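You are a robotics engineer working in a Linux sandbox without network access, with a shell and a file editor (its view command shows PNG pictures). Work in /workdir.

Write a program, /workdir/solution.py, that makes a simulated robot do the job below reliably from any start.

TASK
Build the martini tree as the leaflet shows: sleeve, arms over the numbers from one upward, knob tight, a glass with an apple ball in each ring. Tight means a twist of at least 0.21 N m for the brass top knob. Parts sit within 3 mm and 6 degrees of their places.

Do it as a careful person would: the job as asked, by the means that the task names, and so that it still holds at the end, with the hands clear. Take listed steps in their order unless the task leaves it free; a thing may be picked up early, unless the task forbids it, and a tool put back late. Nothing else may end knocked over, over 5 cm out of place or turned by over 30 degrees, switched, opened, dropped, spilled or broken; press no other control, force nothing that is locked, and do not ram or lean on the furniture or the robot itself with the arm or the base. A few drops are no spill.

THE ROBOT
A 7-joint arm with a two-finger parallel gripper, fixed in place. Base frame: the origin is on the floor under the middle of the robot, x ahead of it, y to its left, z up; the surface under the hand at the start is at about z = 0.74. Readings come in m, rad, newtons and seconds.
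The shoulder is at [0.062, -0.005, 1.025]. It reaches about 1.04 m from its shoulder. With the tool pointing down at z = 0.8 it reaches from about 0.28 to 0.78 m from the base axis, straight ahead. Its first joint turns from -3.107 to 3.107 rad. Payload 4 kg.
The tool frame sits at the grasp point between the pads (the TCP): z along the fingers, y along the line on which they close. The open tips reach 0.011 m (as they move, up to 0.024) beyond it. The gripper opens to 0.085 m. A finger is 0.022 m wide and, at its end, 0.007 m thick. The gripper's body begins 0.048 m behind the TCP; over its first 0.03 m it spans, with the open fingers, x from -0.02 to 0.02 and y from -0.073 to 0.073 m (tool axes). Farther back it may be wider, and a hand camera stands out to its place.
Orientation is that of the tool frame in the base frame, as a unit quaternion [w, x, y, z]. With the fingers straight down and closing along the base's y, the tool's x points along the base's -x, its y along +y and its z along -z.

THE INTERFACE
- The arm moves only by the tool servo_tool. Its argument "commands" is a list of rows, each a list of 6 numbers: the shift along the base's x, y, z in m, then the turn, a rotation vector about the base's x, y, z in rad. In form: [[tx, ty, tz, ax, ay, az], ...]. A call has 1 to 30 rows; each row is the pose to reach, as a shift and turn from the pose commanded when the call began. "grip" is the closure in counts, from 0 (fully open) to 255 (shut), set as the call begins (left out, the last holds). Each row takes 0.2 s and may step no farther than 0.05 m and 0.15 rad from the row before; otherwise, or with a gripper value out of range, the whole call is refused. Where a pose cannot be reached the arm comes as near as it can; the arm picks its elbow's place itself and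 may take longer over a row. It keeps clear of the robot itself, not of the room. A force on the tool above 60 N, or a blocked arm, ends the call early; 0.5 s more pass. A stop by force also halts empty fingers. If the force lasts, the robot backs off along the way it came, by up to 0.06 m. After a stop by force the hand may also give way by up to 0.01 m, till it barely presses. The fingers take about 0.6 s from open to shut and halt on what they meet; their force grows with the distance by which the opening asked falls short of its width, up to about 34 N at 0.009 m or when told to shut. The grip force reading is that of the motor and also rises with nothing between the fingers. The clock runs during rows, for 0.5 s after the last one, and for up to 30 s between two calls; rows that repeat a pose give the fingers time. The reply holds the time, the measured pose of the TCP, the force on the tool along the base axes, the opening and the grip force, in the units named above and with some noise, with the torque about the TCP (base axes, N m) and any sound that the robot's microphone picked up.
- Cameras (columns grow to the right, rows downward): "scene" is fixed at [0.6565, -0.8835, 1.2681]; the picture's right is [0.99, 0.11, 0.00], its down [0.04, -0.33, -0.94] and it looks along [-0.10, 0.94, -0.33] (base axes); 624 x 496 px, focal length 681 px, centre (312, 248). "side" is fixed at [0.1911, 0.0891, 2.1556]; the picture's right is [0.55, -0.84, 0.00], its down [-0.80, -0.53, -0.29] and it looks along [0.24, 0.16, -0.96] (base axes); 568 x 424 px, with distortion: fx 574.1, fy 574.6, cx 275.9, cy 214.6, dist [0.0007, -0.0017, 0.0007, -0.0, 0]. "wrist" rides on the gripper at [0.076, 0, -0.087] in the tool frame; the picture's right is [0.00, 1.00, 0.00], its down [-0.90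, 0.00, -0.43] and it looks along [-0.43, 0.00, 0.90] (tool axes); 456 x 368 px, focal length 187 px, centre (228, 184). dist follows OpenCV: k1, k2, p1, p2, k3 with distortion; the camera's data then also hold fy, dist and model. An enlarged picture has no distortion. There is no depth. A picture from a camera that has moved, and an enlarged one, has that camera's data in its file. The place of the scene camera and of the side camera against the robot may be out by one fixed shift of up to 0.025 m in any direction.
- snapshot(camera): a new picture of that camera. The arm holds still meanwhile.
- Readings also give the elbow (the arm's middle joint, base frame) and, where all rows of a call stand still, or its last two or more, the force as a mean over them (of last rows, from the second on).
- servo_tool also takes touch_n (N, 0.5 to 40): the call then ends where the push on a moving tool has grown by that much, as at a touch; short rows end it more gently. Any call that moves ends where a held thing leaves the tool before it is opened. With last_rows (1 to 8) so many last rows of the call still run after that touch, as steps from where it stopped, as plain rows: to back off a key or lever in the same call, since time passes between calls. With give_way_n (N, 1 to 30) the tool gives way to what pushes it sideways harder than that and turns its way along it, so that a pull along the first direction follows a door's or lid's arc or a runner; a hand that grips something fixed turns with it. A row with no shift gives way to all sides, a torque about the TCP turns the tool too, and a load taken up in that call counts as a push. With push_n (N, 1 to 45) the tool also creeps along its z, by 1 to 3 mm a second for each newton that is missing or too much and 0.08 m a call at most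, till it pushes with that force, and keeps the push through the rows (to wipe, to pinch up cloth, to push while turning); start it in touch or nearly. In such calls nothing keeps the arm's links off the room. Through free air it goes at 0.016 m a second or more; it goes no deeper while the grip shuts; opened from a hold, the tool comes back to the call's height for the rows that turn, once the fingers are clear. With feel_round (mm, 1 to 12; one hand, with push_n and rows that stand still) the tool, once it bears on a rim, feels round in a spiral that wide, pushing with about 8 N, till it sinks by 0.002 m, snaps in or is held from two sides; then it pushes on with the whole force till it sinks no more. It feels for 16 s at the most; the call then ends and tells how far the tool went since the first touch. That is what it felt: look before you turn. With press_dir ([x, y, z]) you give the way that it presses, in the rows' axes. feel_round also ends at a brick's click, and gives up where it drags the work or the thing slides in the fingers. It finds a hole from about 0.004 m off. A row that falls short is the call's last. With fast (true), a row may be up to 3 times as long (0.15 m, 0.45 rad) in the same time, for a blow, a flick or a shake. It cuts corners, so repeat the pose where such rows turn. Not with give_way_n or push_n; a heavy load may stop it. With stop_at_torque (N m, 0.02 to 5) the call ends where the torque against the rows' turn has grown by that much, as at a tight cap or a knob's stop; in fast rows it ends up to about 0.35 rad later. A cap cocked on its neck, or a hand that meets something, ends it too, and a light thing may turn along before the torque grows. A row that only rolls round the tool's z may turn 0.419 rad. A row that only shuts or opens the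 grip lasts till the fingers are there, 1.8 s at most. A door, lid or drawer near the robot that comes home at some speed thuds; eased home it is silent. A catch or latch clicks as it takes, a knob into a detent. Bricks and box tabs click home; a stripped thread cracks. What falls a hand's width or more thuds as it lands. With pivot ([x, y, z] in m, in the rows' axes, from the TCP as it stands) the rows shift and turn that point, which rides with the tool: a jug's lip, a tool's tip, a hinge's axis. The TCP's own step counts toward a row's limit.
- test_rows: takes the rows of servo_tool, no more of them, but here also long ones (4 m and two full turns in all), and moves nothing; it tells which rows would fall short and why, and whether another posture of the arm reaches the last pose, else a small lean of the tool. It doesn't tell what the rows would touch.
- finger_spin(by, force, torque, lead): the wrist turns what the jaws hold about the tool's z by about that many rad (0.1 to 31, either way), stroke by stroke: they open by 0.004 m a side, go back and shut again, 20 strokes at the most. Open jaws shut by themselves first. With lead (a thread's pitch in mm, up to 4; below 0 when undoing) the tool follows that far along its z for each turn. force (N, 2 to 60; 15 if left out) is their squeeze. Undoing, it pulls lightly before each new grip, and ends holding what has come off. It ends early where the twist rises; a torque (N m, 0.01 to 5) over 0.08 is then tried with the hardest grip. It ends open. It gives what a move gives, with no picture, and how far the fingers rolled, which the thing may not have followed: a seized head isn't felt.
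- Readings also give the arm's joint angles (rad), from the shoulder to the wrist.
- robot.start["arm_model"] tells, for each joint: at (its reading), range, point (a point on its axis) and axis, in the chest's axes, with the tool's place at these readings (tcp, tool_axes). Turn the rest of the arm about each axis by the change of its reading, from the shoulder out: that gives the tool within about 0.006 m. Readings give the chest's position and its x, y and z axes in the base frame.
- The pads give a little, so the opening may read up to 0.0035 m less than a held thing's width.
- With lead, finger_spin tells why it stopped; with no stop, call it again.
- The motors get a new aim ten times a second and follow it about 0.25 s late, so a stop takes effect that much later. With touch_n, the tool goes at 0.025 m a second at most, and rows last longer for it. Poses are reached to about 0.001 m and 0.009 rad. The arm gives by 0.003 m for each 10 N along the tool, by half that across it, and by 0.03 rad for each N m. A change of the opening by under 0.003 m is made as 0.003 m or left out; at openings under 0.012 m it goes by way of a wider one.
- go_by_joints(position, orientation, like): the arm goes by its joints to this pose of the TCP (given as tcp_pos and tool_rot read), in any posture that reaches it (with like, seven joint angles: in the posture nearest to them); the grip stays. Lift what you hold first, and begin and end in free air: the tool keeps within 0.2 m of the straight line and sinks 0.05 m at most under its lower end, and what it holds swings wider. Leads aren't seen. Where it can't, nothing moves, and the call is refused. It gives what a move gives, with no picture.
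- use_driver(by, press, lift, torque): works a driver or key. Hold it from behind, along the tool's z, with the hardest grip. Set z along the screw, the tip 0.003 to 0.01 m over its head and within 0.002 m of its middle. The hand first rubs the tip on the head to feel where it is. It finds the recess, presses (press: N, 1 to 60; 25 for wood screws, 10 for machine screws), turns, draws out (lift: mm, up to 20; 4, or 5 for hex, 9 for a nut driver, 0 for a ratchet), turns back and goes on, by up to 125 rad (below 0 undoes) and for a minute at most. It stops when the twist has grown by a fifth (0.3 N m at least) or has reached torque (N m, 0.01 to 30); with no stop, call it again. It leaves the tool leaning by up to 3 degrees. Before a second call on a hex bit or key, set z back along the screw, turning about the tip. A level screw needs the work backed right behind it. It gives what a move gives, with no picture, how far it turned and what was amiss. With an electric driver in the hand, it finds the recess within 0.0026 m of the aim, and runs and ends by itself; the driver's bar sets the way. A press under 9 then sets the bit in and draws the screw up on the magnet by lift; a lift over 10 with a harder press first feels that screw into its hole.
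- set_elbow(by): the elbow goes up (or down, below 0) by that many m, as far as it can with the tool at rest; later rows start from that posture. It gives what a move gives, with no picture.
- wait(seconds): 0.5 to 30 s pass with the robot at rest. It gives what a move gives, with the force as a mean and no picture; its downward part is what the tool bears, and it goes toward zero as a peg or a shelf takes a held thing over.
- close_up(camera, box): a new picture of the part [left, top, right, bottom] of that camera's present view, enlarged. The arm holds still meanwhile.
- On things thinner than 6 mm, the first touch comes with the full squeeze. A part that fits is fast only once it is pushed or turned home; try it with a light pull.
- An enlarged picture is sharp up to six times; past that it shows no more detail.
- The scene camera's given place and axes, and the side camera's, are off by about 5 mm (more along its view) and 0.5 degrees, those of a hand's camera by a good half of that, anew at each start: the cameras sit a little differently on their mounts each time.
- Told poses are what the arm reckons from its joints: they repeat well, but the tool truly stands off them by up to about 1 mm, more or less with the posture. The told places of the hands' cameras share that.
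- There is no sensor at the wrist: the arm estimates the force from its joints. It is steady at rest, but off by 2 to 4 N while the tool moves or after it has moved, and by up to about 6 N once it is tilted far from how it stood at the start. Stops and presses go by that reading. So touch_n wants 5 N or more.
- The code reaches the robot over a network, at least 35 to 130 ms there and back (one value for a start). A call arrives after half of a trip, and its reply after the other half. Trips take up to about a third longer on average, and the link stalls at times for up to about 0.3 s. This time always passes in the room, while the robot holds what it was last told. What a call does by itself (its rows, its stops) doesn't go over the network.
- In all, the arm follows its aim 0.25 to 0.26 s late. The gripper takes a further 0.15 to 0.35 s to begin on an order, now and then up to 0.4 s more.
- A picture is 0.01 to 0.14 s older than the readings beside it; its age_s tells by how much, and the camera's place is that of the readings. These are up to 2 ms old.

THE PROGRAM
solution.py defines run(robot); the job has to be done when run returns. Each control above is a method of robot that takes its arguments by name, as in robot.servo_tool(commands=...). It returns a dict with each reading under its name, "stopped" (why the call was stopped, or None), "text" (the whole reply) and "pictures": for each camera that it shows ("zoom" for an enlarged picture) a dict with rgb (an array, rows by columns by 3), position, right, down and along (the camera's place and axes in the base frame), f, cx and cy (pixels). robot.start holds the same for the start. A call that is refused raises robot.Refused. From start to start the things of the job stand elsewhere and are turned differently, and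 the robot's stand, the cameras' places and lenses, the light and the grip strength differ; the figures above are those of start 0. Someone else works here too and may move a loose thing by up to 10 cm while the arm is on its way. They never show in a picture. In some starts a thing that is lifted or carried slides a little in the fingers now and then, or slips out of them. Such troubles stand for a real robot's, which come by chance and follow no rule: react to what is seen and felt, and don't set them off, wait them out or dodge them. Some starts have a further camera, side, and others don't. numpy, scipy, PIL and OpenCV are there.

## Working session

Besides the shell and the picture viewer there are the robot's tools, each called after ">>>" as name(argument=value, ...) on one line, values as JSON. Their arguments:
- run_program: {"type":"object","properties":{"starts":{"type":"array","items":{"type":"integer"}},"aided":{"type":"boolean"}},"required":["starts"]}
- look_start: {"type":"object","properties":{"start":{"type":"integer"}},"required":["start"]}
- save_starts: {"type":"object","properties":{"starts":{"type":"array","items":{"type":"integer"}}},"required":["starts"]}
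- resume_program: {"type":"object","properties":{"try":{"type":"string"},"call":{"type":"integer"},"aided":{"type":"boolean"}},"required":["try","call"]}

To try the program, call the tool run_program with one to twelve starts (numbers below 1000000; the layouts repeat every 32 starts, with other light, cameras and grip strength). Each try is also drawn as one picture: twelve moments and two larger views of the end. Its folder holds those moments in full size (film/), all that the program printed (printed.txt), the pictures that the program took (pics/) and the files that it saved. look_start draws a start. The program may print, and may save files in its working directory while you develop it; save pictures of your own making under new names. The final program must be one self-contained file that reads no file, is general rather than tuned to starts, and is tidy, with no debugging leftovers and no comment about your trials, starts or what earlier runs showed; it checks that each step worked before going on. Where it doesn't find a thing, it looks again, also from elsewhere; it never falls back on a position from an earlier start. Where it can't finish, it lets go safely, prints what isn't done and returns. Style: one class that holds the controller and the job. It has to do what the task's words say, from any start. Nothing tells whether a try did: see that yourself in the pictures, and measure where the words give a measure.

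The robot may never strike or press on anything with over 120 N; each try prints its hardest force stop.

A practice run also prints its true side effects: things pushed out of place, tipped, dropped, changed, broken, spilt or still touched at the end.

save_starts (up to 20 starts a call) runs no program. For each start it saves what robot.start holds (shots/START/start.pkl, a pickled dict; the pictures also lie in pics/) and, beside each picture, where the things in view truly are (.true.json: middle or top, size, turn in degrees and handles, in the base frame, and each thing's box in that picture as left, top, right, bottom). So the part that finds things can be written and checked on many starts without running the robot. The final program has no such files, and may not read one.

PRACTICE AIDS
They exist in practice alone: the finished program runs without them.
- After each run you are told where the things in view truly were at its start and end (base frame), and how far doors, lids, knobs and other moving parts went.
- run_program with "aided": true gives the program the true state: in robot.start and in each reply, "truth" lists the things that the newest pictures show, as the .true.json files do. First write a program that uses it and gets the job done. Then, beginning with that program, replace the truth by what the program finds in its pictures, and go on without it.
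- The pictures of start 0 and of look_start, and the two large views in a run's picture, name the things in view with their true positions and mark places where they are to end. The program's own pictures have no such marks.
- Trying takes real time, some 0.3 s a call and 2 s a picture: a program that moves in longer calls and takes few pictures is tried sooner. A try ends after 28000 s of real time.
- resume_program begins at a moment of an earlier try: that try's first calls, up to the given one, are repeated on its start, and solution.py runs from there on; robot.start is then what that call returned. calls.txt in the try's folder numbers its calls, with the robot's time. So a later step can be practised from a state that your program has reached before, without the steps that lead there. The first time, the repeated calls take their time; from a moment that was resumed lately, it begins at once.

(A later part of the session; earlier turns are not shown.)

```bash
cd /workdir; cat dev/p1_head.py dev/p2_see.py
```

```text
"""Builds the martini tree: sleeve, five arms, knob, five glasses and five apple balls.

Everything is found with the hand camera by fitting the parts' outlines to its pictures.  Grips and
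routes are planned against what was seen, and every step is looked at before the next one begins.
Lengths are in metres, poses are 4 x 4 matrices in the base frame.
"""
from contextlib import suppress
from functools import lru_cache, partial
from itertools import combinations, islice, product
from types import SimpleNamespace as Record

import cv2
import numpy as np
from numpy.linalg import inv, norm
from scipy.optimize import linear_sum_assignment
from scipy.spatial import ConvexHull, cKDTree
from scipy.spatial.transform import Rotation

DEG = np.pi / 180
UP = np.array([0.0, 0.0, 1.0])

# The room and the kit.  A part's origin is the middle of its underside (a ball's is its centre).
TABLE, BOARD = 0.740, 0.008
DISC, SHOULDER, ROD_TOP, ROD_FLAT, BORE_FLAT = 0.0145, 0.2205, 0.237, 0.0069, 0.00723
SLEEVE, HUB, HUB_RADIUS = 0.070, 0.028, 0.014
RING_AT, RING_INNER, RING_OUTER, RING_TOP, BAR = 0.085, 0.0205, 0.0245, 0.008, 0.0045
RIM, RIM_RADIUS, GLASS_WAIST, BALL, BALL_SEAT = 0.085, 0.028, 0.073, 0.011, 0.0635
PITCH_MM, TIGHT = 1.25, 0.21
ASKEW = 3.5 * DEG  # a glass that leans more is set into its ring again
CROWN = 0.125  # the tree needs this much room round its rod
KIT = {"arm": 5, "sleeve": 1, "glass": 5, "ball": 5, "knob": 1}
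STEPS = [(kind, number) for kind in ("sleeve", "arm", "knob", "glass", "ball") for number in range(KIT[kind])]
SURE = {"base": 0.5, "arm": 0.62, "sleeve": 0.55, "glass": 0.46, "ball": 0.5, "knob": 0.55}  # least score of a fit
PROFILES = {  # (radius, height) of the turned shapes
    "base": [(0.0746, 0), (0.0745, DISC - 0.0005)],
    "sleeve": [(HUB_RADIUS, 0), (HUB_RADIUS, SLEEVE)],
    "arm": [(HUB_RADIUS, 0), (HUB_RADIUS, HUB)],
    "knob": [(0.012, 0), (0.012, 0.013), (0.015, 0.016), (0.015, 0.028), (0.007, 0.0335), (0, 0.035)],
    "glass": [(0.019, 0), (0.019, 0.002), (0.005, 0.005), (0.003, 0.009), (0.003, 0.045), (RIM_RADIUS, RIM)],
    "ball": [(BALL * np.cos(a), BALL * np.sin(a)) for a in np.linspace(-np.pi / 2, np.pi / 2, 9)],
}
DIGITS = (".###.. ####.. ..##.. ..##.. ..##.. ..##.. ..##.. ######", ".####. ##..## ....## ...##. ..##.. .##... ##.... ######",
          ".####. ##..## ....## ..###. ....## ....## ##..## .####.", "...##. ..###. ..###. .#.##. ##.##. ###### ...##. ...##.",
          "###### ##.... ##.... #####. ....## ....## ##..## .####.")
MIDDLE = {"base": (0, 0, DISC), "sleeve": (0, 0, SLEEVE / 2), "arm": (0.0475, 0, 0.008),
          "knob": (0, 0, 0.018), "glass": (0, 0, 0.05), "ball": (0, 0, 0)}
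# Ways to lie on level ground: roll and pitch in degrees, and the number of headings.
USUAL = {"arm": [(0, 0, 72)], "sleeve": [(0, 0, 1), (0, 90, 36)], "glass": [(0, 0, 1), (0, 84, 60)], "ball": [(0, 0, 1)],
         "knob": [(0, 0, 1), (0, 90, 20), (0, 77, 20), (0, 110, 20), (0, 138, 16)]}
UNUSUAL = {"arm": [(0, 11, 60), (0, -12, 60), (17, 0, 60), (-17, 0, 60), (180, -11, 60), (90, -7, 60), (-90, -7, 60)],
           "sleeve": [(0, 82, 36), (0, 12, 12)], "glass": [(0, 180, 1), (0, 77, 60), (0, 91, 60), (0, 12, 12)],
           "knob": [(0, 124, 18), (0, 160, 10), (0, 180, 1), (0, 20, 8)]}
PARKED = {"arm": [(0, 0, 18)], "sleeve": [(0, 0, 1), (0, 180, 1), (0, 90, 12)], "glass": [(0, 0, 1), (0, 84, 12)],
          "ball": [(0, 0, 1)], "knob": [(0, 0, 1), (0, 90, 12)]}


class Mishap(Exception):
    """A step did not go as planned; it is worth another try."""


class NoWay(Mishap):
    """The arm cannot get to a pose; another pose may do."""


# ---------------------------------------------------------------------------------------- geometry

def pose(origin=(0, 0, 0), axes=None):
    result = np.zeros(np.shape(origin)[:-1] + (4, 4)) + np.eye(4)
    result[..., :3, 3] = origin
    if axes is not None:
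        result[..., :3, :3] = axes
    return result


def turn(axis, angle):
    """Pose or poses turned about the axis "x", "y" or "z"."""
    i, j = {"x": (1, 2), "y": (2, 0), "z": (0, 1)}[axis]
    result = np.zeros(np.shape(angle) + (4, 4)) + np.eye(4)
    result[..., i, i] = result[..., j, j] = np.cos(angle)
    result[..., j, i] = np.sin(angle)
    result[..., i, j] = -np.sin(angle)
    return result


def shifted(start, shift=(0, 0, 0), twist=(0, 0, 0), about=None):
    """The pose after a shift and a turn about a point (its origin unless given), in base axes."""
    about = start[:3, 3] if about is None else about
    return pose(about + shift, cv2.Rodrigues(np.array(twist, float))[0]) @ pose(-about) @ start


def difference(start, end):
    """Shift and rotation vector that lead from one pose to the other."""
    return np.r_[end[:3, 3] - start[:3, 3], Rotation.from_matrix(end[:3, :3] @ start[:3, :3].T).as_rotvec()]


def carry(frame, points):
    return np.asarray(points) @ frame[:3, :3].T + frame[:3, 3]


def unit(vectors):
    return vectors / (norm(vectors, axis=-1, keepdims=True) + 1e-12)


def heading(angle):
    return np.stack([np.cos(angle), np.sin(angle), np.zeros_like(angle)], -1)


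# ------------------------------------------------------------------------------------------ shapes

def circle(radius, height, x=0.0, gap=0.0):
    """Points and tangents, side by side, round a level circle."""
    angles = np.linspace(gap, 2 * np.pi - gap, int(np.clip(radius * 3500, 16, 120)), endpoint=False)
    return np.c_[radius * heading(angles) + (x, 0, height), heading(angles + np.pi / 2)]


def line(start, end, step=0.0018):
    start, end = np.array(start, float), np.array(end, float)
    count = int(np.clip(norm(end - start) / step, 2, 40))
    share = (np.arange(count)[:, None] + 0.75) / (count + 0.5)
    return np.c_[start + share * (end - start), np.tile(unit(end - start), (count, 1))]


def corners(flat, height):
    """Corners of the pentagon that has a flat towards x."""
    return heading((36 + 72 * np.arange(5)) * DEG) * flat / np.cos(36 * DEG) + height * UP


def pentagon(flat, height):
    points = corners(flat, height)
    return np.vstack([line(points[i - 1], points[i], 0.0012) for i in range(5)])


def flanks(profile, eye):
    """The lines along which the eye grazes a turned shape."""
    lines = [np.zeros((0, 6))]
    for (r0, z0), (r1, z1) in zip(profile, profile[1:]):
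        cosine = (r0 + (r1 - r0) / (z1 - z0) * (eye[2] - z0)) / (norm(eye[:2]) + 1e-9)
        if abs(cosine) < 0.95 and z1 - z0 > 0.0025:
            for side in (-1, 1):
                out = heading(np.arctan2(eye[1], eye[0]) + side * np.arccos(cosine))
                lines.append(line(r0 * out + z0 * UP, r1 * out + z1 * UP))
    return np.vstack(lines)


def solid(kind, points, skin=0.0002):
    """Whether points in a part's frame lie in it, deeper than the skin."""
    x, y, z = np.moveaxis(points, -1, 0)
    radii, heights = np.transpose(PROFILES[kind])
    radius = np.hypot(x, y)
    across = radius * np.cos((np.arctan2(y, x) + 36 * DEG) % (72 * DEG) - 36 * DEG)
    inside = (radius < np.interp(z, heights, radii) - skin) & (z > heights[0] + skin) & (z < heights[-1] - skin)
    if kind in ("sleeve", "arm") and skin < 0.001:
        inside &= across > BORE_FLAT + skin / 4
    if kind == "arm":
        ring = np.hypot(x - RING_AT, y)
        flat = (abs(y) < BAR - skin) & (x > 0.012) & (x < RING_AT - RING_INNER - skin)
        flat |= (ring > RING_INNER + skin) & (ring < RING_OUTER - skin)
        inside |= flat & (z > skin) & (z < RING_TOP - skin)
    if kind == "base":
        inside |= (z > 0) & np.where(z < SHOULDER - skin, across < ROD_FLAT - skin,
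                                     (radius < 0.004 - skin) & (z < ROD_TOP - 0.001))
    return inside


def outline(kind, eye):
    """Points and tangents on the edges of a part that an eye at this place in its frame sees."""
    profile = PROFILES[kind]
    if kind == "ball":
        facing = Rotation.align_vectors(eye, UP)[0].as_matrix()
        rim = circle(BALL * np.sqrt(1 - (BALL / norm(eye)) ** 2), BALL ** 2 / norm(eye))
        return np.c_[rim[:, :3] @ facing.T, rim[:, 3:] @ facing.T]
    if kind == "glass":
        edges = [circle(0.019, 0.001), flanks(profile[3:5], eye)]
        unhidden = [circle(RIM_RADIUS, RIM), circle(0.0264, RIM)[::2], flanks(profile[4:], eye)]
        if eye[2] - 0.047 > 0.9 * norm(eye[:2]):  # the bottom of the bowl shows
            unhidden += [circle(0.0041, 0.0466), circle(0.0022, 0.0467)]
    else:
        edges, unhidden = [flanks(profile, eye)] + [circle(*corner) for corner in profile[:4]], []
    if kind in ("sleeve", "arm"):
        edges += [pentagon(BORE_FLAT, height) for _, height in profile]
    if kind == "knob":
        edges.append(circle(0.0043, 0))
    if kind == "arm":
        for height in (0, RING_TOP):
            edges += [circle(radius, height, RING_AT, 0.3)[::2] for radius in (RING_INNER, RING_OUTER)]
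            edges += [line((0.015, y, height), (0.06, y, height)) for y in (-BAR, BAR)]
    if kind == "base":
        edges += [pentagon(ROD_FLAT, SHOULDER), circle(0.003, ROD_TOP)]
        edges += [line(top - 0.06 * UP, top, 0.003) for top in corners(ROD_FLAT, SHOULDER)]
        for angle in 72 * DEG * np.arange(5):
            marks = carry(turn("z", angle), [(x, y, DISC) for y in (-0.00095, 0.00095) for x in (0.0193, 0.0407)])
            edges += [line(*marks[:2]), line(*marks[2:])]
    edges = np.vstack(edges)
    steps = np.r_[np.linspace(0.0006, 0.03, 24), np.linspace(0.036, 0.24 if kind == "base" else 0.09, 18)]
    rays = edges[:, None, :3] + steps[:, None] * unit(eye - edges[:, :3])[:, None]
    return np.vstack([edges[~solid(kind, rays).any(1)]] + unhidden)


@lru_cache(maxsize=None)
def sketch(kind, x, y, z):
    """A fixed number of outline points for an eye in the rounded direction x, y, z."""
    edges = outline(kind, 0.45 * unit(np.array([x, y, z + 0.01])) + MIDDLE[kind])
    return edges[np.linspace(0, len(edges) - 1, 64).astype(int)]


@lru_cache(maxsize=None)
def cloud(kind):
    """Points on the surface of a part, for the planning of moves."""
    profile = np.array(PROFILES[kind])
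    if kind == "base":
        profile = np.r_[profile, [(0.0085, DISC), (0.0085, SHOULDER), (0.004, SHOULDER), (0.004, ROD_TOP)]]
    if kind in ("sleeve", "arm"):
        profile = np.r_[profile, [(0.008, profile[-1, 1])]]
    length = np.r_[0, np.cumsum(norm(np.diff(profile, axis=0), axis=1))]
    along = np.union1d(length, np.arange(0, length[-1], 0.004))
    rings = zip(*(np.interp(along, length, column) for column in profile.T))
    points = [circle(radius, height)[::1 if radius > 0.04 else 2, :3] for radius, height in rings]
    if kind == "arm":
        for height in (0, RING_TOP):
            points.append(circle(RING_OUTER, height, RING_AT)[::2, :3])
            points += [line((0.012, y, height), (0.062, y, height), 0.003)[:, :3] for y in (-BAR, BAR)]
    return np.vstack(points)


def middle(thing):
    return carry(thing.pose, MIDDLE[thing.kind])


def surface(thing):
    return carry(thing.pose, cloud(thing.kind))


@lru_cache(maxsize=8)
def search_tree(poses, kinds, fixtures):
    """A search tree over the surfaces of parts and further points; poses and points come as bytes."""
    parts = [carry(frame, cloud(kind)) for frame, kind in zip(np.frombuffer(poses).reshape(-1, 4, 4), kinds)]
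    return cKDTree(np.vstack(parts + [np.frombuffer(fixtures).reshape(-1, 3), SHOULDER_AT]), balanced_tree=False)


def overlap(first, second):
    """Whether two things, as they were seen, reach too far into each other to be both there."""
    return norm(middle(first) - middle(second)) < 0.15 and any(
        solid(one.kind, carry(inv(one.pose), np.vstack([surface(other), middle(other)])), 0.003).any()
        for one, other in ((first, second), (second, first)))


# -------------------------------------------------------------------------------- the hand and arm

OPEN = 0.085
FOREARM = 0.075  # the room that the forearm needs round its middle line
POINT_DOWN = turn("y", np.pi)
SHOULDER_AT, LINKS = np.array([0.06, 0.0, 1.025]), (0.4208, 0.3144, 0.3095)
JOINT_LIMITS = np.array([3.054, 2.199, 3.054, 2.53, 3.054, 2.042, 3.054])
SWIVELS = np.array([0, -15, 15, -30, 30, -50, 50] * 2) * DEG


def fingertip(opening):
    """How far the fingers reach beyond the TCP."""
    return np.sqrt(0.0571 ** 2 - (opening / 2 - 0.0055) ** 2) - 0.0326


def hand_blocks(opening):
    """The hand as rows of x0, x1, y0, y1, z0, z1 and corner radius, in the tool frame with y mirrored."""
    y, tip = opening / 2, fingertip(opening)
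    return np.array([
        (-0.011, 0.011, y, y + 0.008, tip - 0.038, tip, 0),                    # pad
        (-0.009, 0.009, y, y + 0.014, tip - 0.040, tip - 0.012, 0),            # back of the finger
        (-0.0195, 0.0195, y + 0.001, y + 0.016, tip - 0.058, tip - 0.040, 0),  # inner knuckle
        (-0.015, 0.015, y + 0.012, y + 0.033, tip - 0.060, tip - 0.038, 0),    # outer knuckle
        (-0.02, 0.02, -0.01, min(y + 0.047, 0.075), -0.100, -0.048, 0),        # palm and links
        (-0.0375, 0.0375, -0.0375, 0.0375, -0.250, -0.088, 0.0375),            # housing
        (-0.048, 0.048, -0.048, 0.048, -0.360, -0.250, 0.048),                 # wrist
        (-0.053, -0.029, -0.016, 0.016, -0.123, -0.085, 0),                    # connector box
        (0.060, 0.096, -0.016, 0.016, -0.122, -0.089, 0),                      # camera
        (0.030, 0.070, -0.010, 0.010, -0.140, -0.108, 0),                      # its bracket
        (0.030, 0.075, -0.047, 0.047, -0.170, -0.142, 0),                      # the arm's sensor head
    ])


def hand_corners(opening):
    """The corners of the hand's blocks, with a fourth column of ones."""
    return np.array([(x, side * block[3], z, 1) for block in hand_blocks(opening)
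                     for x, z, side in product(block[0:2], block[4:6], (-1, 1))])


def pad_edges(opening):
    """The edges of the two pads that the hand camera sees against the background."""
    tip, edges = fingertip(opening), []
    for side in (-1, 1):
        y = side * (opening / 2 + 0.00012)
        edges += [line((-0.011, y, tip - 0.034), (-0.011, y, tip - 0.008), 0.0007),
                  line((-0.005, y, tip), (0.005, y, tip), 0.0005),
                  line((0.0087, y + side * 0.002, tip), (0.0087, y + side * 0.005, tip), 0.0003)]
    return np.vstack(edges)


def hand_distance(points, opening):
    """Distance to the hand of points given in the tool frame."""
    blocks = hand_blocks(opening)
    low, high, rounding = blocks[:, 0:6:2], blocks[:, 1:6:2], blocks[:, 6]
    mirrored = np.c_[points[:, 0], abs(points[:, 1]), points[:, 2]][:, None]
    x, y, z = np.moveaxis(np.maximum(low - mirrored, mirrored - high), -1, 0)
    across = np.hypot(np.maximum(x + rounding, 0), np.maximum(y + rounding, 0)) - rounding
    return np.hypot(np.maximum(across, 0), np.maximum(z, 0)).min(1)


def behind_hand(eye, points, opening, margin):
    """Whether the fingers or the palm hide these points from the eye; all in the tool frame."""
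< truncated lines 309-548 >
...1]) * UP
    for view in views:
        seen = in_sight(view, spots + lift, border=15, margin=0.004)
        planes = view.planes = edge_planes(view) if view.planes is None else view.planes
        strides = np.array([1, planes.shape[2], planes[0].size])
        for patch in np.unique(patches[seen]):
            members = np.flatnonzero(seen & (patches == patch))
            centre = spots[members].mean(0)
            looks = np.rint(4 * unit(view.camera[:3, 3] - centre - lift) @ rests[:, :3, :3]).astype(int)
            edges = np.array([sketch(kind, *look) for look in looks.tolist()])
            edges = (edges.reshape(len(rests), -1, 3) @ np.swapaxes(rests[:, :3, :3], 1, 2)).reshape(edges.shape)
            edges[..., :3] += rests[:, None, :3, 3] + centre
            pixels, normals = normals_of(view, edges)
            offsets = np.rint((pixels - project(view, centre + lift)) / 2).clip(1 - MARGIN, MARGIN - 1)
            directions = np.rint(np.arctan2(normals[..., 1], normals[..., 0]) * 8 / np.pi) % 8
            steps = (np.dstack([offsets, directions]) @ strides).astype(np.int32)
            starts = ((np.rint(project(view, spots[members] + lift) / 2) + MARGIN) @ strides[:2]).astype(np.int32)
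            scores[members] += planes.take(steps.T[:, :, None] + starts).sum(0, dtype=np.int16).T / (100 * len(steps.T))
            counts[members] += 1
    return scores.argmax(1), scores.max(1) / counts


def grid(centre, half, step, height=TABLE):
    """Rows and columns of points in a level square."""
    across = np.arange(-half, half, step)
    return np.dstack(np.broadcast_arrays(centre[0] + across[None], centre[1] + across[:, None], height))


def oblong(centre, outward, depth, width):
    """Points in a level oblong that reaches so far outward and so far sideways from its centre, both ways."""
    offsets = list(product(np.linspace(-depth, depth, 9), np.linspace(-width, width, 15)))
    return centre + np.array(offsets) @ (outward, np.cross(UP, outward))


def colours(views, points):
    """The median colour of points over the views that show them; nan where none does."""
    flat = points.reshape(-1, 3)
    layers = np.full((len(views),) + flat.shape, np.nan, np.float32)
    for layer, view in zip(layers, views):
        seen = in_sight(view, flat, margin=0.003)
        layer[seen] = sample(view.image, project(view, points)).reshape(-1, 3)[seen]
    return np.ma.median(np.ma.masked_invalid(layers), 0).filled(np.nan).reshape(points.shape)


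def dark_disc(view):
    """The pose of the base, but for fifths of a turn, from a disc darker than all around it."""
    points = grid(view.camera[:3, 3], 0.7, 0.004, TABLE + DISC)
    light = np.log(colours([view], points).mean(2) + 10)
    contrasts = []
    for x, y, _ in heading(np.arange(24) * 15 * DEG):
        inner, outer = (np.roll(light, (-round(y * cells), -round(x * cells)), (0, 1)) for cells in (17, 22))
        contrasts.append(np.nan_to_num(outer - inner, nan=-0.3).clip(-0.3, 0.5))
    contrast = cv2.GaussianBlur(np.mean(contrasts, 0), (0, 0), 1) * (norm(points[..., :2], axis=2) > 0.25)
    if contrast.max() < 0.33:
        raise Mishap("saw no dark disc")
    centre = points.reshape(-1, 3)[contrast.argmax()]
    angles = np.arange(180) * 2 * DEG
    marks = colours([view], centre + np.linspace(0.025, 0.06, 12)[:, None, None] * heading(angles)).mean(2)
    return pose(centre - DISC * UP) @ turn("z", np.angle(np.nansum(marks * np.exp(5j * angles))) / 5)


def calibrate(base, views):
    """The pose of the base and the error of the camera's told place that suit the views best, and the score."""
    def seen_from(view, unknowns):
        camera = view.told @ shifted(error, unknowns[6:9], unknowns[9:])
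        return view.camera @ inv(camera) @ shifted(base, unknowns[:3], unknowns[3:6])

    error = np.eye(4)
    spread = np.array([0.01, 0.01, 0.0006, 0.0003, 0.0003, 0.1] + [0.004] * 3 + [0.006] * 3)
    for reaches in ((0.012, 0.008, 0.006, 0.004, 0.003, 0.002), (0.003, 0.002, 0.001, 0.0005)):
        sights = [(view, visible_outline(view, "base", base), partial(seen_from, view), 0.0005) for view in views]
        found, score = adjust(sights, spread, reaches)
        base, error = shifted(base, found[:3], found[3:6]), shifted(error, found[6:9], found[9:])
        for view in views:
            view.camera = view.told @ error
    return base, error, score


def finger_offset(views):
    """Where the views show the fingers, as a shift from the told tool frame."""
    fits = []
    for start in 0.0015 * np.array(list(product((-1, 0, 1), (-1, 0, 1), (0,)))):
        sights = [(view, pad_edges(view.opening), lambda shift, view=view: view.tool @ pose(start + shift), 0) for view in views]
        shift, score = adjust(sights, np.full(3, 0.002), (0.002, 0.0015, 0.001, 0.001, 0.0005, 0.0005))
        fits.append((score, start + shift))
    return max(fits, key=lambda found: found[0])[1]


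def read_numbers(base, views):
    """The angles in the base's frame at which the numbers one to five stand, and how sure that is."""
    def standard(patch):
        patch = cv2.GaussianBlur(np.nan_to_num(patch, nan=np.nanmedian(patch)), (0, 0), 1.5)
        return unit((patch - patch.mean()).ravel())

    digits = [standard(np.pad(cv2.resize(np.float32([[mark == "#" for mark in row] for row in digit.split()]), (30, 44)),
                              ((4, 4), (7, 7)))) for digit in DIGITS]
    square = np.dstack(np.broadcast_arrays(-np.arange(-25.5, 26)[:, None], -np.arange(-21.5, 22), 0)) * 0.0005
    angles, readings = 72 * DEG * np.arange(5), []
    for upward in 36 * DEG * np.arange(10):
        squares = np.vstack([carry(base @ pose(0.056 * heading(angle) + DISC * UP) @ turn("z", upward), square)
                             for angle in angles])
        patches = [standard(patch) for patch in np.split(colours(views, squares).mean(2), 5)]
        likeness = np.array(digits) @ np.array(patches).T
        numbers, places = linear_sum_assignment(likeness, maximize=True)
        readings.append((likeness[numbers, places].mean(), angles[places]))
    return max(readings, key=lambda reading: reading[0])[::-1]


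def chroma(colour, grey):
    """How much redder than green and how much yellower than blue a colour is, compared with a grey."""
    red, green, blue = np.moveaxis(np.log((colour + 4) / (grey + 4)), -1, 0)
    return red - green, green - blue


def table_grey(views, base):
    """The colour of the table round the base."""
    around = colours(views, carry(base, np.linspace(0.08, 0.095, 4)[:, None, None] * heading(np.arange(90) * 4 * DEG)))
    return np.nanmedian(around.reshape(-1, 3), axis=0)


def find_boards(views, base):
    """The two wooden boards next to the base."""
    points = grid(base[:3, 3], 0.6, 0.003, TABLE + BOARD)
    redder, yellower = chroma(colours(views, points), table_grey(views, base))
    wood = cv2.morphologyEx(((redder > -0.05) & (yellower > 0.22)).astype(np.uint8), cv2.MORPH_CLOSE, np.ones((3, 3)))
    cv2.drawContours(wood, cv2.findContours(wood, cv2.RETR_EXTERNAL, cv2.CHAIN_APPROX_SIMPLE)[0], -1, 1, cv2.FILLED)
    wood = cv2.morphologyEx(wood, cv2.MORPH_OPEN, cv2.getStructuringElement(cv2.MORPH_ELLIPSE, (27, 27)))
    boards = []
    for contour in cv2.findContours(wood, cv2.RETR_EXTERNAL, cv2.CHAIN_APPROX_NONE)[0]:
        border = points[contour[:, 0, 1], contour[:, 0, 0]]
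        centre, size, angle = cv2.minAreaRect(border[:, :2].astype(np.float32))
        if 0.1 < min(size) < 0.3 and 0.2 < max(size) < 0.5:
            frame = pose([*centre, TABLE]) @ turn("z", angle * DEG)
            border = carry(inv(frame), border)[:, :2]
            nearest = np.c_[size / np.float64(-2) - border, border - size / np.float64(2)].argmax(1)
            low, high = np.reshape([np.median(border[nearest == side, side % 2]) for side in range(4)], (2, 2))
            boards.append(Record(pose=frame @ pose([*(low + high) / 2, 0]), half=(high - low) / 2 + 0.002))
    return sorted(boards, key=lambda board: norm(board.pose[:3, 3] - base[:3, 3]))[:2]


def find_table(views, base, boards):
    """The outline of as much of the table as the views show."""
    points = grid(base[:3, 3], 0.9, 0.008)
    plain = abs(sum(chroma(colours(views, points), table_grey(views, base)))) < 0.08
    plain |= norm(points - base[:3, 3], axis=2) < 0.12
    for board in boards:
        plain |= (abs(carry(inv(board.pose), points)[..., :2]) < board.half + 0.03).all(2)
    _, parts = cv2.connectedComponents(cv2.morphologyEx(plain.astype(np.uint8), cv2.MORPH_OPEN, np.ones((5, 5))))
    return cv2.convexHull(points[parts == parts[len(parts) // 2, len(parts) // 2], :2].astype(np.float32))[:, 0]


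def within(border, points, margin=0.0):
    """Whether points lie over the convex hull of a border, farther inside than the margin."""
    sides = ConvexHull(border[:, :2]).equations
    return (points[:, :2] @ sides[:, :2].T + sides[:, 2]).max(1) < -margin


def fence(table):
    """Points that wall in the space over the table and between it and the robot."""
    posts = np.vstack([table, 0.3 * heading(np.arange(12) * 30 * DEG)[:, :2]])
    posts = posts[ConvexHull(posts).vertices]
    posts = np.vstack([np.linspace(a, b, int(norm(a - b) / 0.025) + 2) for a, b in zip(posts, np.roll(posts, 1, 0))])
    posts = posts[norm(posts, axis=1) > 0.33]
    return np.vstack([np.c_[posts, np.full(len(posts), height)] for height in np.arange(TABLE, 1.6, 0.03)])


def busy(views, points):
    """Whether most of the views that show a point, and two at least, show some edge near it."""
    edged, shown = np.zeros((2, len(points)))
    for view in views:
        density = cv2.blur((norm(view.edges, axis=2) > 2 * view.noise).astype(np.float32), (41, 41))
        seen = in_sight(view, points, margin=0.003)
        columns, rows = project(view, points[seen]).astype(int).T
        edged[seen] += density[rows, columns] > 0.02
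        shown += seen
    return (shown > 1) & (edged > 0.6 * shown)


def bare_table(views, base, table, grey):
    """Points on the table, each with its distance from the nearest place that is not bare."""
    points = grid(base[:3, 3], 0.7, 0.01)
    flat = points.reshape(-1, 3)
    bare = (abs(chroma(colours(views, points), grey)[0]) < 0.05).ravel() & ~busy(views, flat) & within(table, flat)
    room = 0.01 * cv2.distanceTransform(bare.reshape(points.shape[:2]).astype(np.uint8), cv2.DIST_L2, 5) + 0.01
    return np.c_[flat, room.ravel()][bare]


def has_its_colour(thing, views, grey):
    """Tells a knob and a ball from other round things of their size."""
    colour = np.nanmedian(colours(views, middle(thing) + 0.4 * cloud("ball")), axis=0)
    redder, yellower = chroma(colour, grey)
    return {"knob": redder > 0 and yellower > 0.38, "ball": redder < 0.085}.get(thing.kind, True)


def search(kind, count, views, spots, known, grey, ways, strictness):
    """Up to so many parts of a kind that the views show at the spots, apart from the known things."""
    rests = resting_poses(kind, ways)
    best, scores = scan(kind, rests, spots, views)
    candidates, found = [], []
    for _ in range(2 * count + 10):
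        index = scores.argmax()
        thing = Record(kind=kind, pose=pose(spots[index]) @ rests[best[index]])
        if scores[index] < 0.15:
            break
        scores[norm(spots - spots[index], axis=1) < 0.012] = 0
        if not any(overlap(thing, other) for other in known):
            for reaches in ((0.005, 0.004, 0.003, 0.002), (0.002, 0.001)):
                thing.pose, thing.score = fit(kind, thing.pose, views, [0.003] * 3 + [0.15] * 3, reaches, known)
            if thing.score > strictness * SURE[kind] and has_its_colour(thing, views, grey):
                candidates.append(thing)
    for thing in sorted(candidates, key=lambda thing: -thing.score):
        if len(found) < count and not any(overlap(thing, other) for other in known + found):
            found.append(thing)
    return found


def matched_points(views):
    """Points in space where features of two views match and their rays meet."""
    sift, matcher, features, found = cv2.SIFT_create(2500), cv2.BFMatcher(), [], [np.zeros((0, 3))]
    for view in views:
        keys, looks = sift.detectAndCompute(view.image.mean(2).clip(0, 255).astype(np.uint8), None)
        if len(keys) > 2:
            rays = np.c_[(np.array([key.pt for key in keys]) - view.centre) / view.focal, np.ones(len(keys))]
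            features.append((view.camera[:3, 3], unit(rays @ view.camera[:3, :3].T), looks))
    for (eye, rays, looks), (other_eye, other_rays, other_looks) in combinations(features, 2):
        pairs = [(best.queryIdx, best.trainIdx) for best, second in matcher.knnMatch(looks, other_looks, k=2)
                 if best.distance < 0.8 * second.distance]
        if pairs:
            first, second = rays[[pair[0] for pair in pairs]], other_rays[[pair[1] for pair in pairs]]
            across = np.cross(first, second)
            depth = (np.cross(other_eye - eye, second) * across).sum(1) / ((across ** 2).sum(1) + 1e-9)
            good = (abs(unit(across) @ (other_eye - eye)) < 0.002) & (norm(across, axis=1) > 0.15) & (depth > 0.1)
            found.append(eye + depth[good, None] * first[good])
    return np.vstack(found)


def find_leaflets(views, random):
    """Points that cover the leaning leaflets and close off the room behind them."""
    points = matched_points(views)
    points = points[(points[:, 2] > TABLE + 0.02) & (points[:, 2] < TABLE + 0.4)]
    covers = []
    while len(points) > 25:
        picks = points[random.integers(len(points), size=(1500, 3))]
        normals = unit(np.cross(picks[:, 1] - picks[:, 0], picks[:, 2] - picks[:, 0]))
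        near = abs(normals @ points.T - (normals * picks[:, 0]).sum(1)[:, None]) < 0.003
        near &= (norm(points - picks.mean(1)[:, None], axis=2) < 0.35) & (abs(abs(normals[:, 2:]) - 0.5) < 0.35)
        sheet = points[near[near.sum(1).argmax()]]
        points = points[~near[near.sum(1).argmax()]]
        sheet = sheet[cKDTree(sheet).query(sheet, 6)[0][:, -1] < 0.04]
        if len(sheet) < 25:
            break
        centre = sheet.mean(0)
        _, spreads, axes = np.linalg.svd(sheet - centre, full_matrices=False)
        if spreads[1] < 0.025 * np.sqrt(len(sheet)):
            continue
        sideways = unit(np.cross(axes[2], UP))
        upward = np.cross(sideways, axes[2])
        left, right = np.sort((sheet - centre) @ sideways)[[0, -1]]
        top = max(((sheet - centre) @ upward).max() + 0.03, (TABLE + 0.28 - centre[2]) / upward[2])
        lengths = np.arange((TABLE - centre[2]) / upward[2], top, 0.008)
        face = centre + np.arange(left - 0.028, right + 0.032, 0.008)[:, None, None] * sideways + lengths[:, None] * upward
        rim = np.vstack([face[0], face[-1], face[:, -1]])[::2]
        covers.append(np.vstack([*face, *np.linspace(rim, rim * (1, 1, 0) + TABLE * UP, 14)]))
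    return covers
```

```bash
cd /workdir; sed -n 305,403p dev/p1_head.py; sed -n 1,148p dev/p2_see.py
```

```text
def behind_hand(eye, points, opening, margin):
    """Whether the fingers or the palm hide these points from the eye; all in the tool frame."""
    blocks = hand_blocks(opening)[:5]
    low, high = blocks[:, 0:6:2] - margin, blocks[:, 1:6:2] + margin
    hidden, rays = np.zeros(len(points), bool), points - eye
    near = rays[:, 0] * (0.03 - eye[2]) < rays[:, 2] * (0.015 + margin - eye[0])
    for mirror in ((1, 1, 1), (1, -1, 1)):
        first, second = ((side - eye * mirror) / (rays[near, None] * mirror + 1e-9) for side in (low, high))
        enters, leaves = np.minimum(first, second).max(2), np.maximum(first, second).min(2)
        hidden[near] |= ((enters < leaves) & (enters < 1) & (leaves > 0)).any(1)
    return hidden


def forward(joints):
    """Elbow, wrist centre and tool pose for joint angles."""
    q = np.moveaxis(np.asarray(joints), -1, 0)
    elbow = pose(SHOULDER_AT) @ turn("z", q[0]) @ turn("y", q[1]) @ pose(LINKS[0] * UP)
    wrist = elbow @ turn("z", -q[2]) @ turn("y", q[3]) @ pose(LINKS[1] * UP)
    tool = wrist @ turn("z", -q[4]) @ turn("y", q[5]) @ turn("z", np.pi - q[6]) @ pose(LINKS[2] * UP)
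    return elbow[..., :3, 3], wrist[..., :3, 3], tool


def inverse(tools):
    """Joint angles for tool poses: one set for each swivel of the elbow and each flip of the wrist."""
    tools = np.asarray(tools)[..., None, :, :]
    upper, lower, hand = LINKS
    wrist = tools[..., :3, 3] - hand * tools[..., :3, 2] - SHOULDER_AT
    span, out = np.clip(norm(wrist, axis=-1, keepdims=True), 0.15, upper + lower - 1e-5), unit(wrist)
    up = unit(UP - out * out[..., 2:])
    along = (span ** 2 + upper ** 2 - lower ** 2) / (2 * span)
    bulge = np.cos(SWIVELS)[:, None] * up + np.sin(SWIVELS)[:, None] * np.cross(out, up)
    elbow = along * out + np.sqrt(upper ** 2 - along ** 2) * bulge
    q1, q2 = np.arctan2(elbow[..., 1], elbow[..., 0]), np.arccos(np.clip(elbow[..., 2] / upper, -1, 1))
    axes = turn("z", q1) @ turn("y", q2)
    forearm = np.einsum("...ji,...j->...i", axes[..., :3, :3], unit(span * out - elbow))
    q3, q4 = -np.arctan2(forearm[..., 1], forearm[..., 0]), np.arccos(np.clip(forearm[..., 2], -1, 1))
    rest = np.swapaxes(axes @ turn("z", -q3) @ turn("y", q4), -1, -2) @ tools @ turn("z", np.pi)
    flip = np.repeat([1, -1], len(SWIVELS) // 2)
    q5 = -np.arctan2(flip * rest[..., 1, 2], flip * rest[..., 0, 2])
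    q7 = -np.arctan2(flip * rest[..., 2, 1], -flip * rest[..., 2, 0])
    return np.stack([q1, q2, q3, q4, q5, flip * np.arccos(np.clip(rest[..., 2, 2], -1, 1)), q7], -1)


def mast_distance(joints):
    """How far the middle line of the arm keeps from the robot's own mast and the head on it."""
    elbow, wrist, tool = forward(joints)
    points = np.concatenate([np.linspace(SHOULDER_AT, elbow, 4), np.linspace(elbow, wrist, 4)[1:],
                             np.linspace(wrist, tool[..., :3, 3], 4)[1:]])
    mast = norm(points[..., :2] - (-0.06, 0.18), axis=-1) - 0.03
    head = norm(np.maximum(abs(points - (-0.04, 0.18, 1.515)) - (0.11, 0.10, 0.045), 0), axis=-1)
    return np.minimum(mast, head).min(0)


def postures(paths, current):
    """For each path of tool poses: the best joint angles along it and their cost (inf: out of reach)."""
    q = inverse(paths)
    room = JOINT_LIMITS - abs(q)
    room[..., 1] = np.minimum(room[..., 1], q[..., 1] + 0.05)
    room[..., 2] = 2.0 - abs(q[..., 2])
    room[..., 3] = np.minimum(room[..., 3], q[..., 3] - 0.1)
    room[..., 5] = np.minimum(room[..., 5], abs(q[..., 5]) - 0.1)
    room = room.min(1)
    cost = 0.6 * abs(SWIVELS) + 3 * np.maximum(0.45 - room, 0).sum(-1) + 0.06 * abs(q[:, 0] - current).sum(-1)
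    cost += 0.4 * (q[:, 0, :, 5] < 0) + 0.3 * abs(q[:, 0, :, 2])
    from_mast = mast_distance(q).min(1)
    cost += 30 * np.maximum(0.11 - from_mast, 0)
    cost[(room.min(-1) < 0.12) | (from_mast < 0.065) | (abs(np.diff(q, axis=1)) > 1.2).any((1, 3))] = np.inf
    best, index = cost.argmin(1), np.arange(len(q))
    return q[index, :, best], cost[index, best]


# ---------------------------------------------------------------------------------------- pictures

MARGIN = 100  # blank pixels round the edge planes


def project(view, points):
    """Column and row of points in a view."""
    local = (points - view.camera[:3, 3]) @ view.camera[:3, :3]
    return view.focal * local[..., :2] / np.maximum(local[..., 2:], 1e-3) + view.centre


def in_sight(view, points, border=3, margin=0.001):
    """Whether points are in the picture and not behind the hand."""
    pixels = project(view, points)
    seen = ((pixels > border) & (pixels < np.array(view.image.shape[1::-1]) - 1 - border)).all(1)
    local = inv(view.tool)
    seen[seen] = ~behind_hand(carry(local, view.camera[:3, 3]), carry(local, points[seen]), view.opening, margin)
    return seen


def sample(image, pixels):
    """Interpolated values of an image at an array of columns and rows."""
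    flat = pixels.reshape(len(pixels), -1, 2).astype(np.float32)
    values = cv2.remap(image, flat[..., 0], flat[..., 1], cv2.INTER_LINEAR, borderMode=cv2.BORDER_REPLICATE)
    return values.reshape(pixels.shape[:-1] + image.shape[2:])



def edge_field(image):
    """The colour gradient with its angle doubled, so that it has no sign, and the level of its noise."""
    smooth = cv2.GaussianBlur(image, (0, 0), 0.7)
    dx, dy = (cv2.Sobel(smooth, cv2.CV_32F, *order, scale=0.125) for order in ((1, 0), (0, 1)))
    field = np.dstack([(dx * dx - dy * dy).sum(2), 2 * (dx * dy).sum(2)])
    strength = np.sqrt(norm(field, axis=2, keepdims=True)) + 1e-6
    return field / strength, 1.0 + 3 * float(np.percentile(strength[::3, ::3], 30))


def edge_planes(view):
    """At half size, for each of eight directions: how much more of an edge is near than for the others."""
    strength = norm(view.edges, axis=2) + 1e-6
    clear = strength ** 2 / (strength ** 2 + view.noise ** 2)
    planes = []
    for angle in np.arange(8) * np.pi / 4:
        aligned = np.maximum(view.edges @ np.float32([np.cos(angle), np.sin(angle)]) / strength, 0) ** 2
        near = cv2.dilate(cv2.blur(clear * aligned, (3, 3)), np.ones((3, 3)))
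        planes.append(cv2.GaussianBlur(near, (0, 0), 1.0)[::2, ::2])
    planes = 100 * (planes - np.mean(planes, 0))
    return np.pad(planes.astype(np.int8), ((0, 0), (MARGIN, MARGIN), (MARGIN, MARGIN)))


def normals_of(view, edges):
    """Pixels and normals in a view of points with tangents."""
    pixels = project(view, edges[..., :3])
    return pixels, unit(project(view, edges[..., :3] + 1e-4 * edges[..., 3:]) - pixels)[..., ::-1] * (-1, 1)


def nearest_edges(view, pixels, normals, reach):
    """The offset along each normal to the most likely edge within reach, and how clear that edge is."""
    step = max(0.5, reach / 12)
    offsets = step * np.arange(-np.ceil(reach / step) - 1, np.ceil(reach / step) + 2)
    along = np.array([-1.2, 0, 1.2])[:, None] * (normals[:, None, ::-1] * (-1, 1))
    grid = pixels[:, None, None] + offsets[:, None, None] * normals[:, None, None] + along[:, None]
    doubled = np.c_[normals[:, 0] ** 2 - normals[:, 1] ** 2, 2 * normals[:, 0] * normals[:, 1]]
    field = sample(view.edges, grid).mean(2)
    slope = np.maximum(np.einsum("ijk,ik->ij", field, doubled), 0) ** 3 / ((field ** 2).sum(2) + 1e-6)
    before, here, after = slope[:, :-2], slope[:, 1:-1], slope[:, 2:]
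    weight = np.sqrt(here) * (here >= before) * (here > after) * np.exp(-(offsets[1:-1] / reach) ** 2)
    best = np.arange(len(pixels)), weight.argmax(1)
    between = 0.5 * (before - after)[best] / np.minimum((before - 2 * here + after)[best], -1e-6)
    strength = here[best] * (weight[best] > 0)
    return offsets[1:-1][best[1]] + step * between.clip(-1, 1), strength ** 2 / (strength ** 2 + view.noise ** 2)


def placed(frame, edges):
    return np.concatenate([carry(frame, edges[..., :3]), edges[..., 3:] @ frame[:3, :3].T], -1)


def visible_outline(view, kind, frame, others=()):
    """The edges of a part that a view shows, in the part's frame."""
    eye = view.camera[:3, 3]
    if not in_sight(view, carry(frame, cloud(kind)[::12])).any():
        return np.zeros((0, 6))
    edges = outline(kind, carry(inv(frame), eye))
    edges = edges[in_sight(view, carry(frame, edges[:, :3]))]
    for other in others:
        if not solid(other.kind, carry(inv(other.pose) @ frame, [MIDDLE[kind]])).any():  # else a ball in its glass
            ends = carry(inv(other.pose) @ frame, edges[:, :3])
            rays = unit(carry(inv(other.pose), eye) - ends)
            size, towards = norm(cloud(other.kind) - MIDDLE[other.kind], axis=1).max(), MIDDLE[other.kind] - ends
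            near = norm(np.cross(towards, rays), axis=1) < size
            steps = ((towards * rays).sum(1)[near, None] + np.arange(-size, size, 0.003)).clip(0.002)
            near[near] = solid(other.kind, ends[near, None] + steps[..., None] * rays[near, None], -0.0003).any(1)
            edges = edges[~near]
    return edges


def adjust(sights, spread, reaches):
    """The unknowns, each within its spread, that lay outlines on the edges in pictures, and how well they do.

    A sight is a view, outline points, a function of the unknowns that gives the pose of the outline, and
    the play: how far the arm's own error may have moved that one view.  The score is the share of the
    outlines that shows as an edge, less what chance would give.
    """
    sights = [sight for sight in sights if len(sight[1]) > 3]
    count = len(spread)
    spread = np.r_[spread, np.repeat([sight[3] + 1e-7 for sight in sights], 2)]
    unknowns = np.zeros(len(spread))

    def drawn(number):
        view, edges, frame_of, _ = sights[number]
        edges = placed(frame_of(unknowns[:count]), edges)
        pixels, normals = normals_of(view, edges)
        per_metre = view.focal / norm(edges[:, :3].mean(0) - view.camera[:3, 3])
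        return pixels, pixels + per_metre * unknowns[count + 2 * number:][:2], normals, per_metre

    for reach in reaches if sights else ():
        rows, offsets, weights, scales = [], [], [], []
        for number, (view, edges, frame_of, _) in enumerate(sights):
            plain, pixels, normals, per_metre = drawn(number)
            offset, clear = nearest_edges(view, pixels, normals, max(1.5, reach * per_metre))
            moved = [project(view, carry(frame_of(near), edges[:, :3])) for near in unknowns[:count] + 1e-5 * np.eye(count)]
            rows.append(np.c_[((moved - plain) * normals).sum(2).T / 1e-5,
                              np.kron(np.eye(len(sights))[number], per_metre * normals)])
            offsets.append(offset)
            weights.append(clear)
            scales.append(np.full(len(edges), max(0.45, reach * per_metre / 4)))
        rows, offsets, weights, scales = map(np.concatenate, (rows, offsets, weights, scales))
        step = np.zeros(len(spread))
        for widen in (3, 2, 1, 1):
            robust = 0.15 * weights / (scales ** 2 + ((offsets - rows @ step) / widen) ** 2)
            step = np.linalg.solve(rows.T @ (robust[:, None] * rows) + np.diag(spread ** -2.0),
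                                   rows.T @ (robust * offsets) - unknowns * spread ** -2.0)
        unknowns += step
    shown = [np.zeros(10)]
    for number, sight in enumerate(sights):
        _, pixels, normals, per_metre = drawn(number)
        along, across = (nearest_edges(sight[0], pixels, way, max(1.5, 0.0005 * per_metre))[1]
                         for way in (normals, normals[:, ::-1] * (-1, 1)))
        shown.append(along - across)
    return unknowns[:count], np.concatenate(shown).mean()


def fit(kind, frame, views, spread, reaches=(0.004, 0.003, 0.002, 0.001), others=()):
    """The pose of a part, near the given one, whose outline suits the views best, and its score."""
    def frame_of(start, unknowns):
        return shifted(start, unknowns[:3], unknowns[3:], carry(start, MIDDLE[kind]))

    play = 0.0004 * any(norm(view.tool - views[0].tool) > 0.05 for view in views)
    for stage in (reaches, (min(reaches) + 2 * play, min(reaches), 0.0005)):
        sights = [(view, visible_outline(view, kind, frame, others), partial(frame_of, frame), play) for view in views]
        unknowns, score = adjust(sights, np.array(spread), stage)
        frame = frame_of(frame, unknowns)
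    return frame, score


def resting_poses(kind, ways):
    """The poses of a part that lies on level ground in one of these ways, with its middle over the origin."""
    poses = []
    for roll, pitch, count in ways[kind]:
        lying = turn("y", pitch * DEG) @ turn("x", roll * DEG) @ pose(-np.array(MIDDLE[kind]))
        lying[2, 3] -= carry(lying, cloud(kind))[:, 2].min()
        poses.extend(turn("z", 2 * np.pi * np.arange(count) / count) @ lying)
    return np.array(poses)


def scan(kind, rests, spots, views):
    """For each spot on the ground, the resting pose in which the part suits the views best, and how well."""
    scores, counts = np.zeros((len(spots), len(rests))), np.full(len(spots), 0.3)
    size = 0.042 if kind in ("glass", "sleeve") else 0.07  # within a patch all spots share one perspective
    _, patches = np.unique(np.c_[np.floor(spots[:, :2] / size), spots[:, 2]], axis=0, return_inverse=True)
    lift = np.median(rests[:, 2] @ np.r_[MIDDLE[kind], 1]) * UP
    for view in views:
        seen = in_sight(view, spots + lift, border=15, margin=0.004)
        planes = view.planes = edge_planes(view) if view.planes is None else view.planes
```

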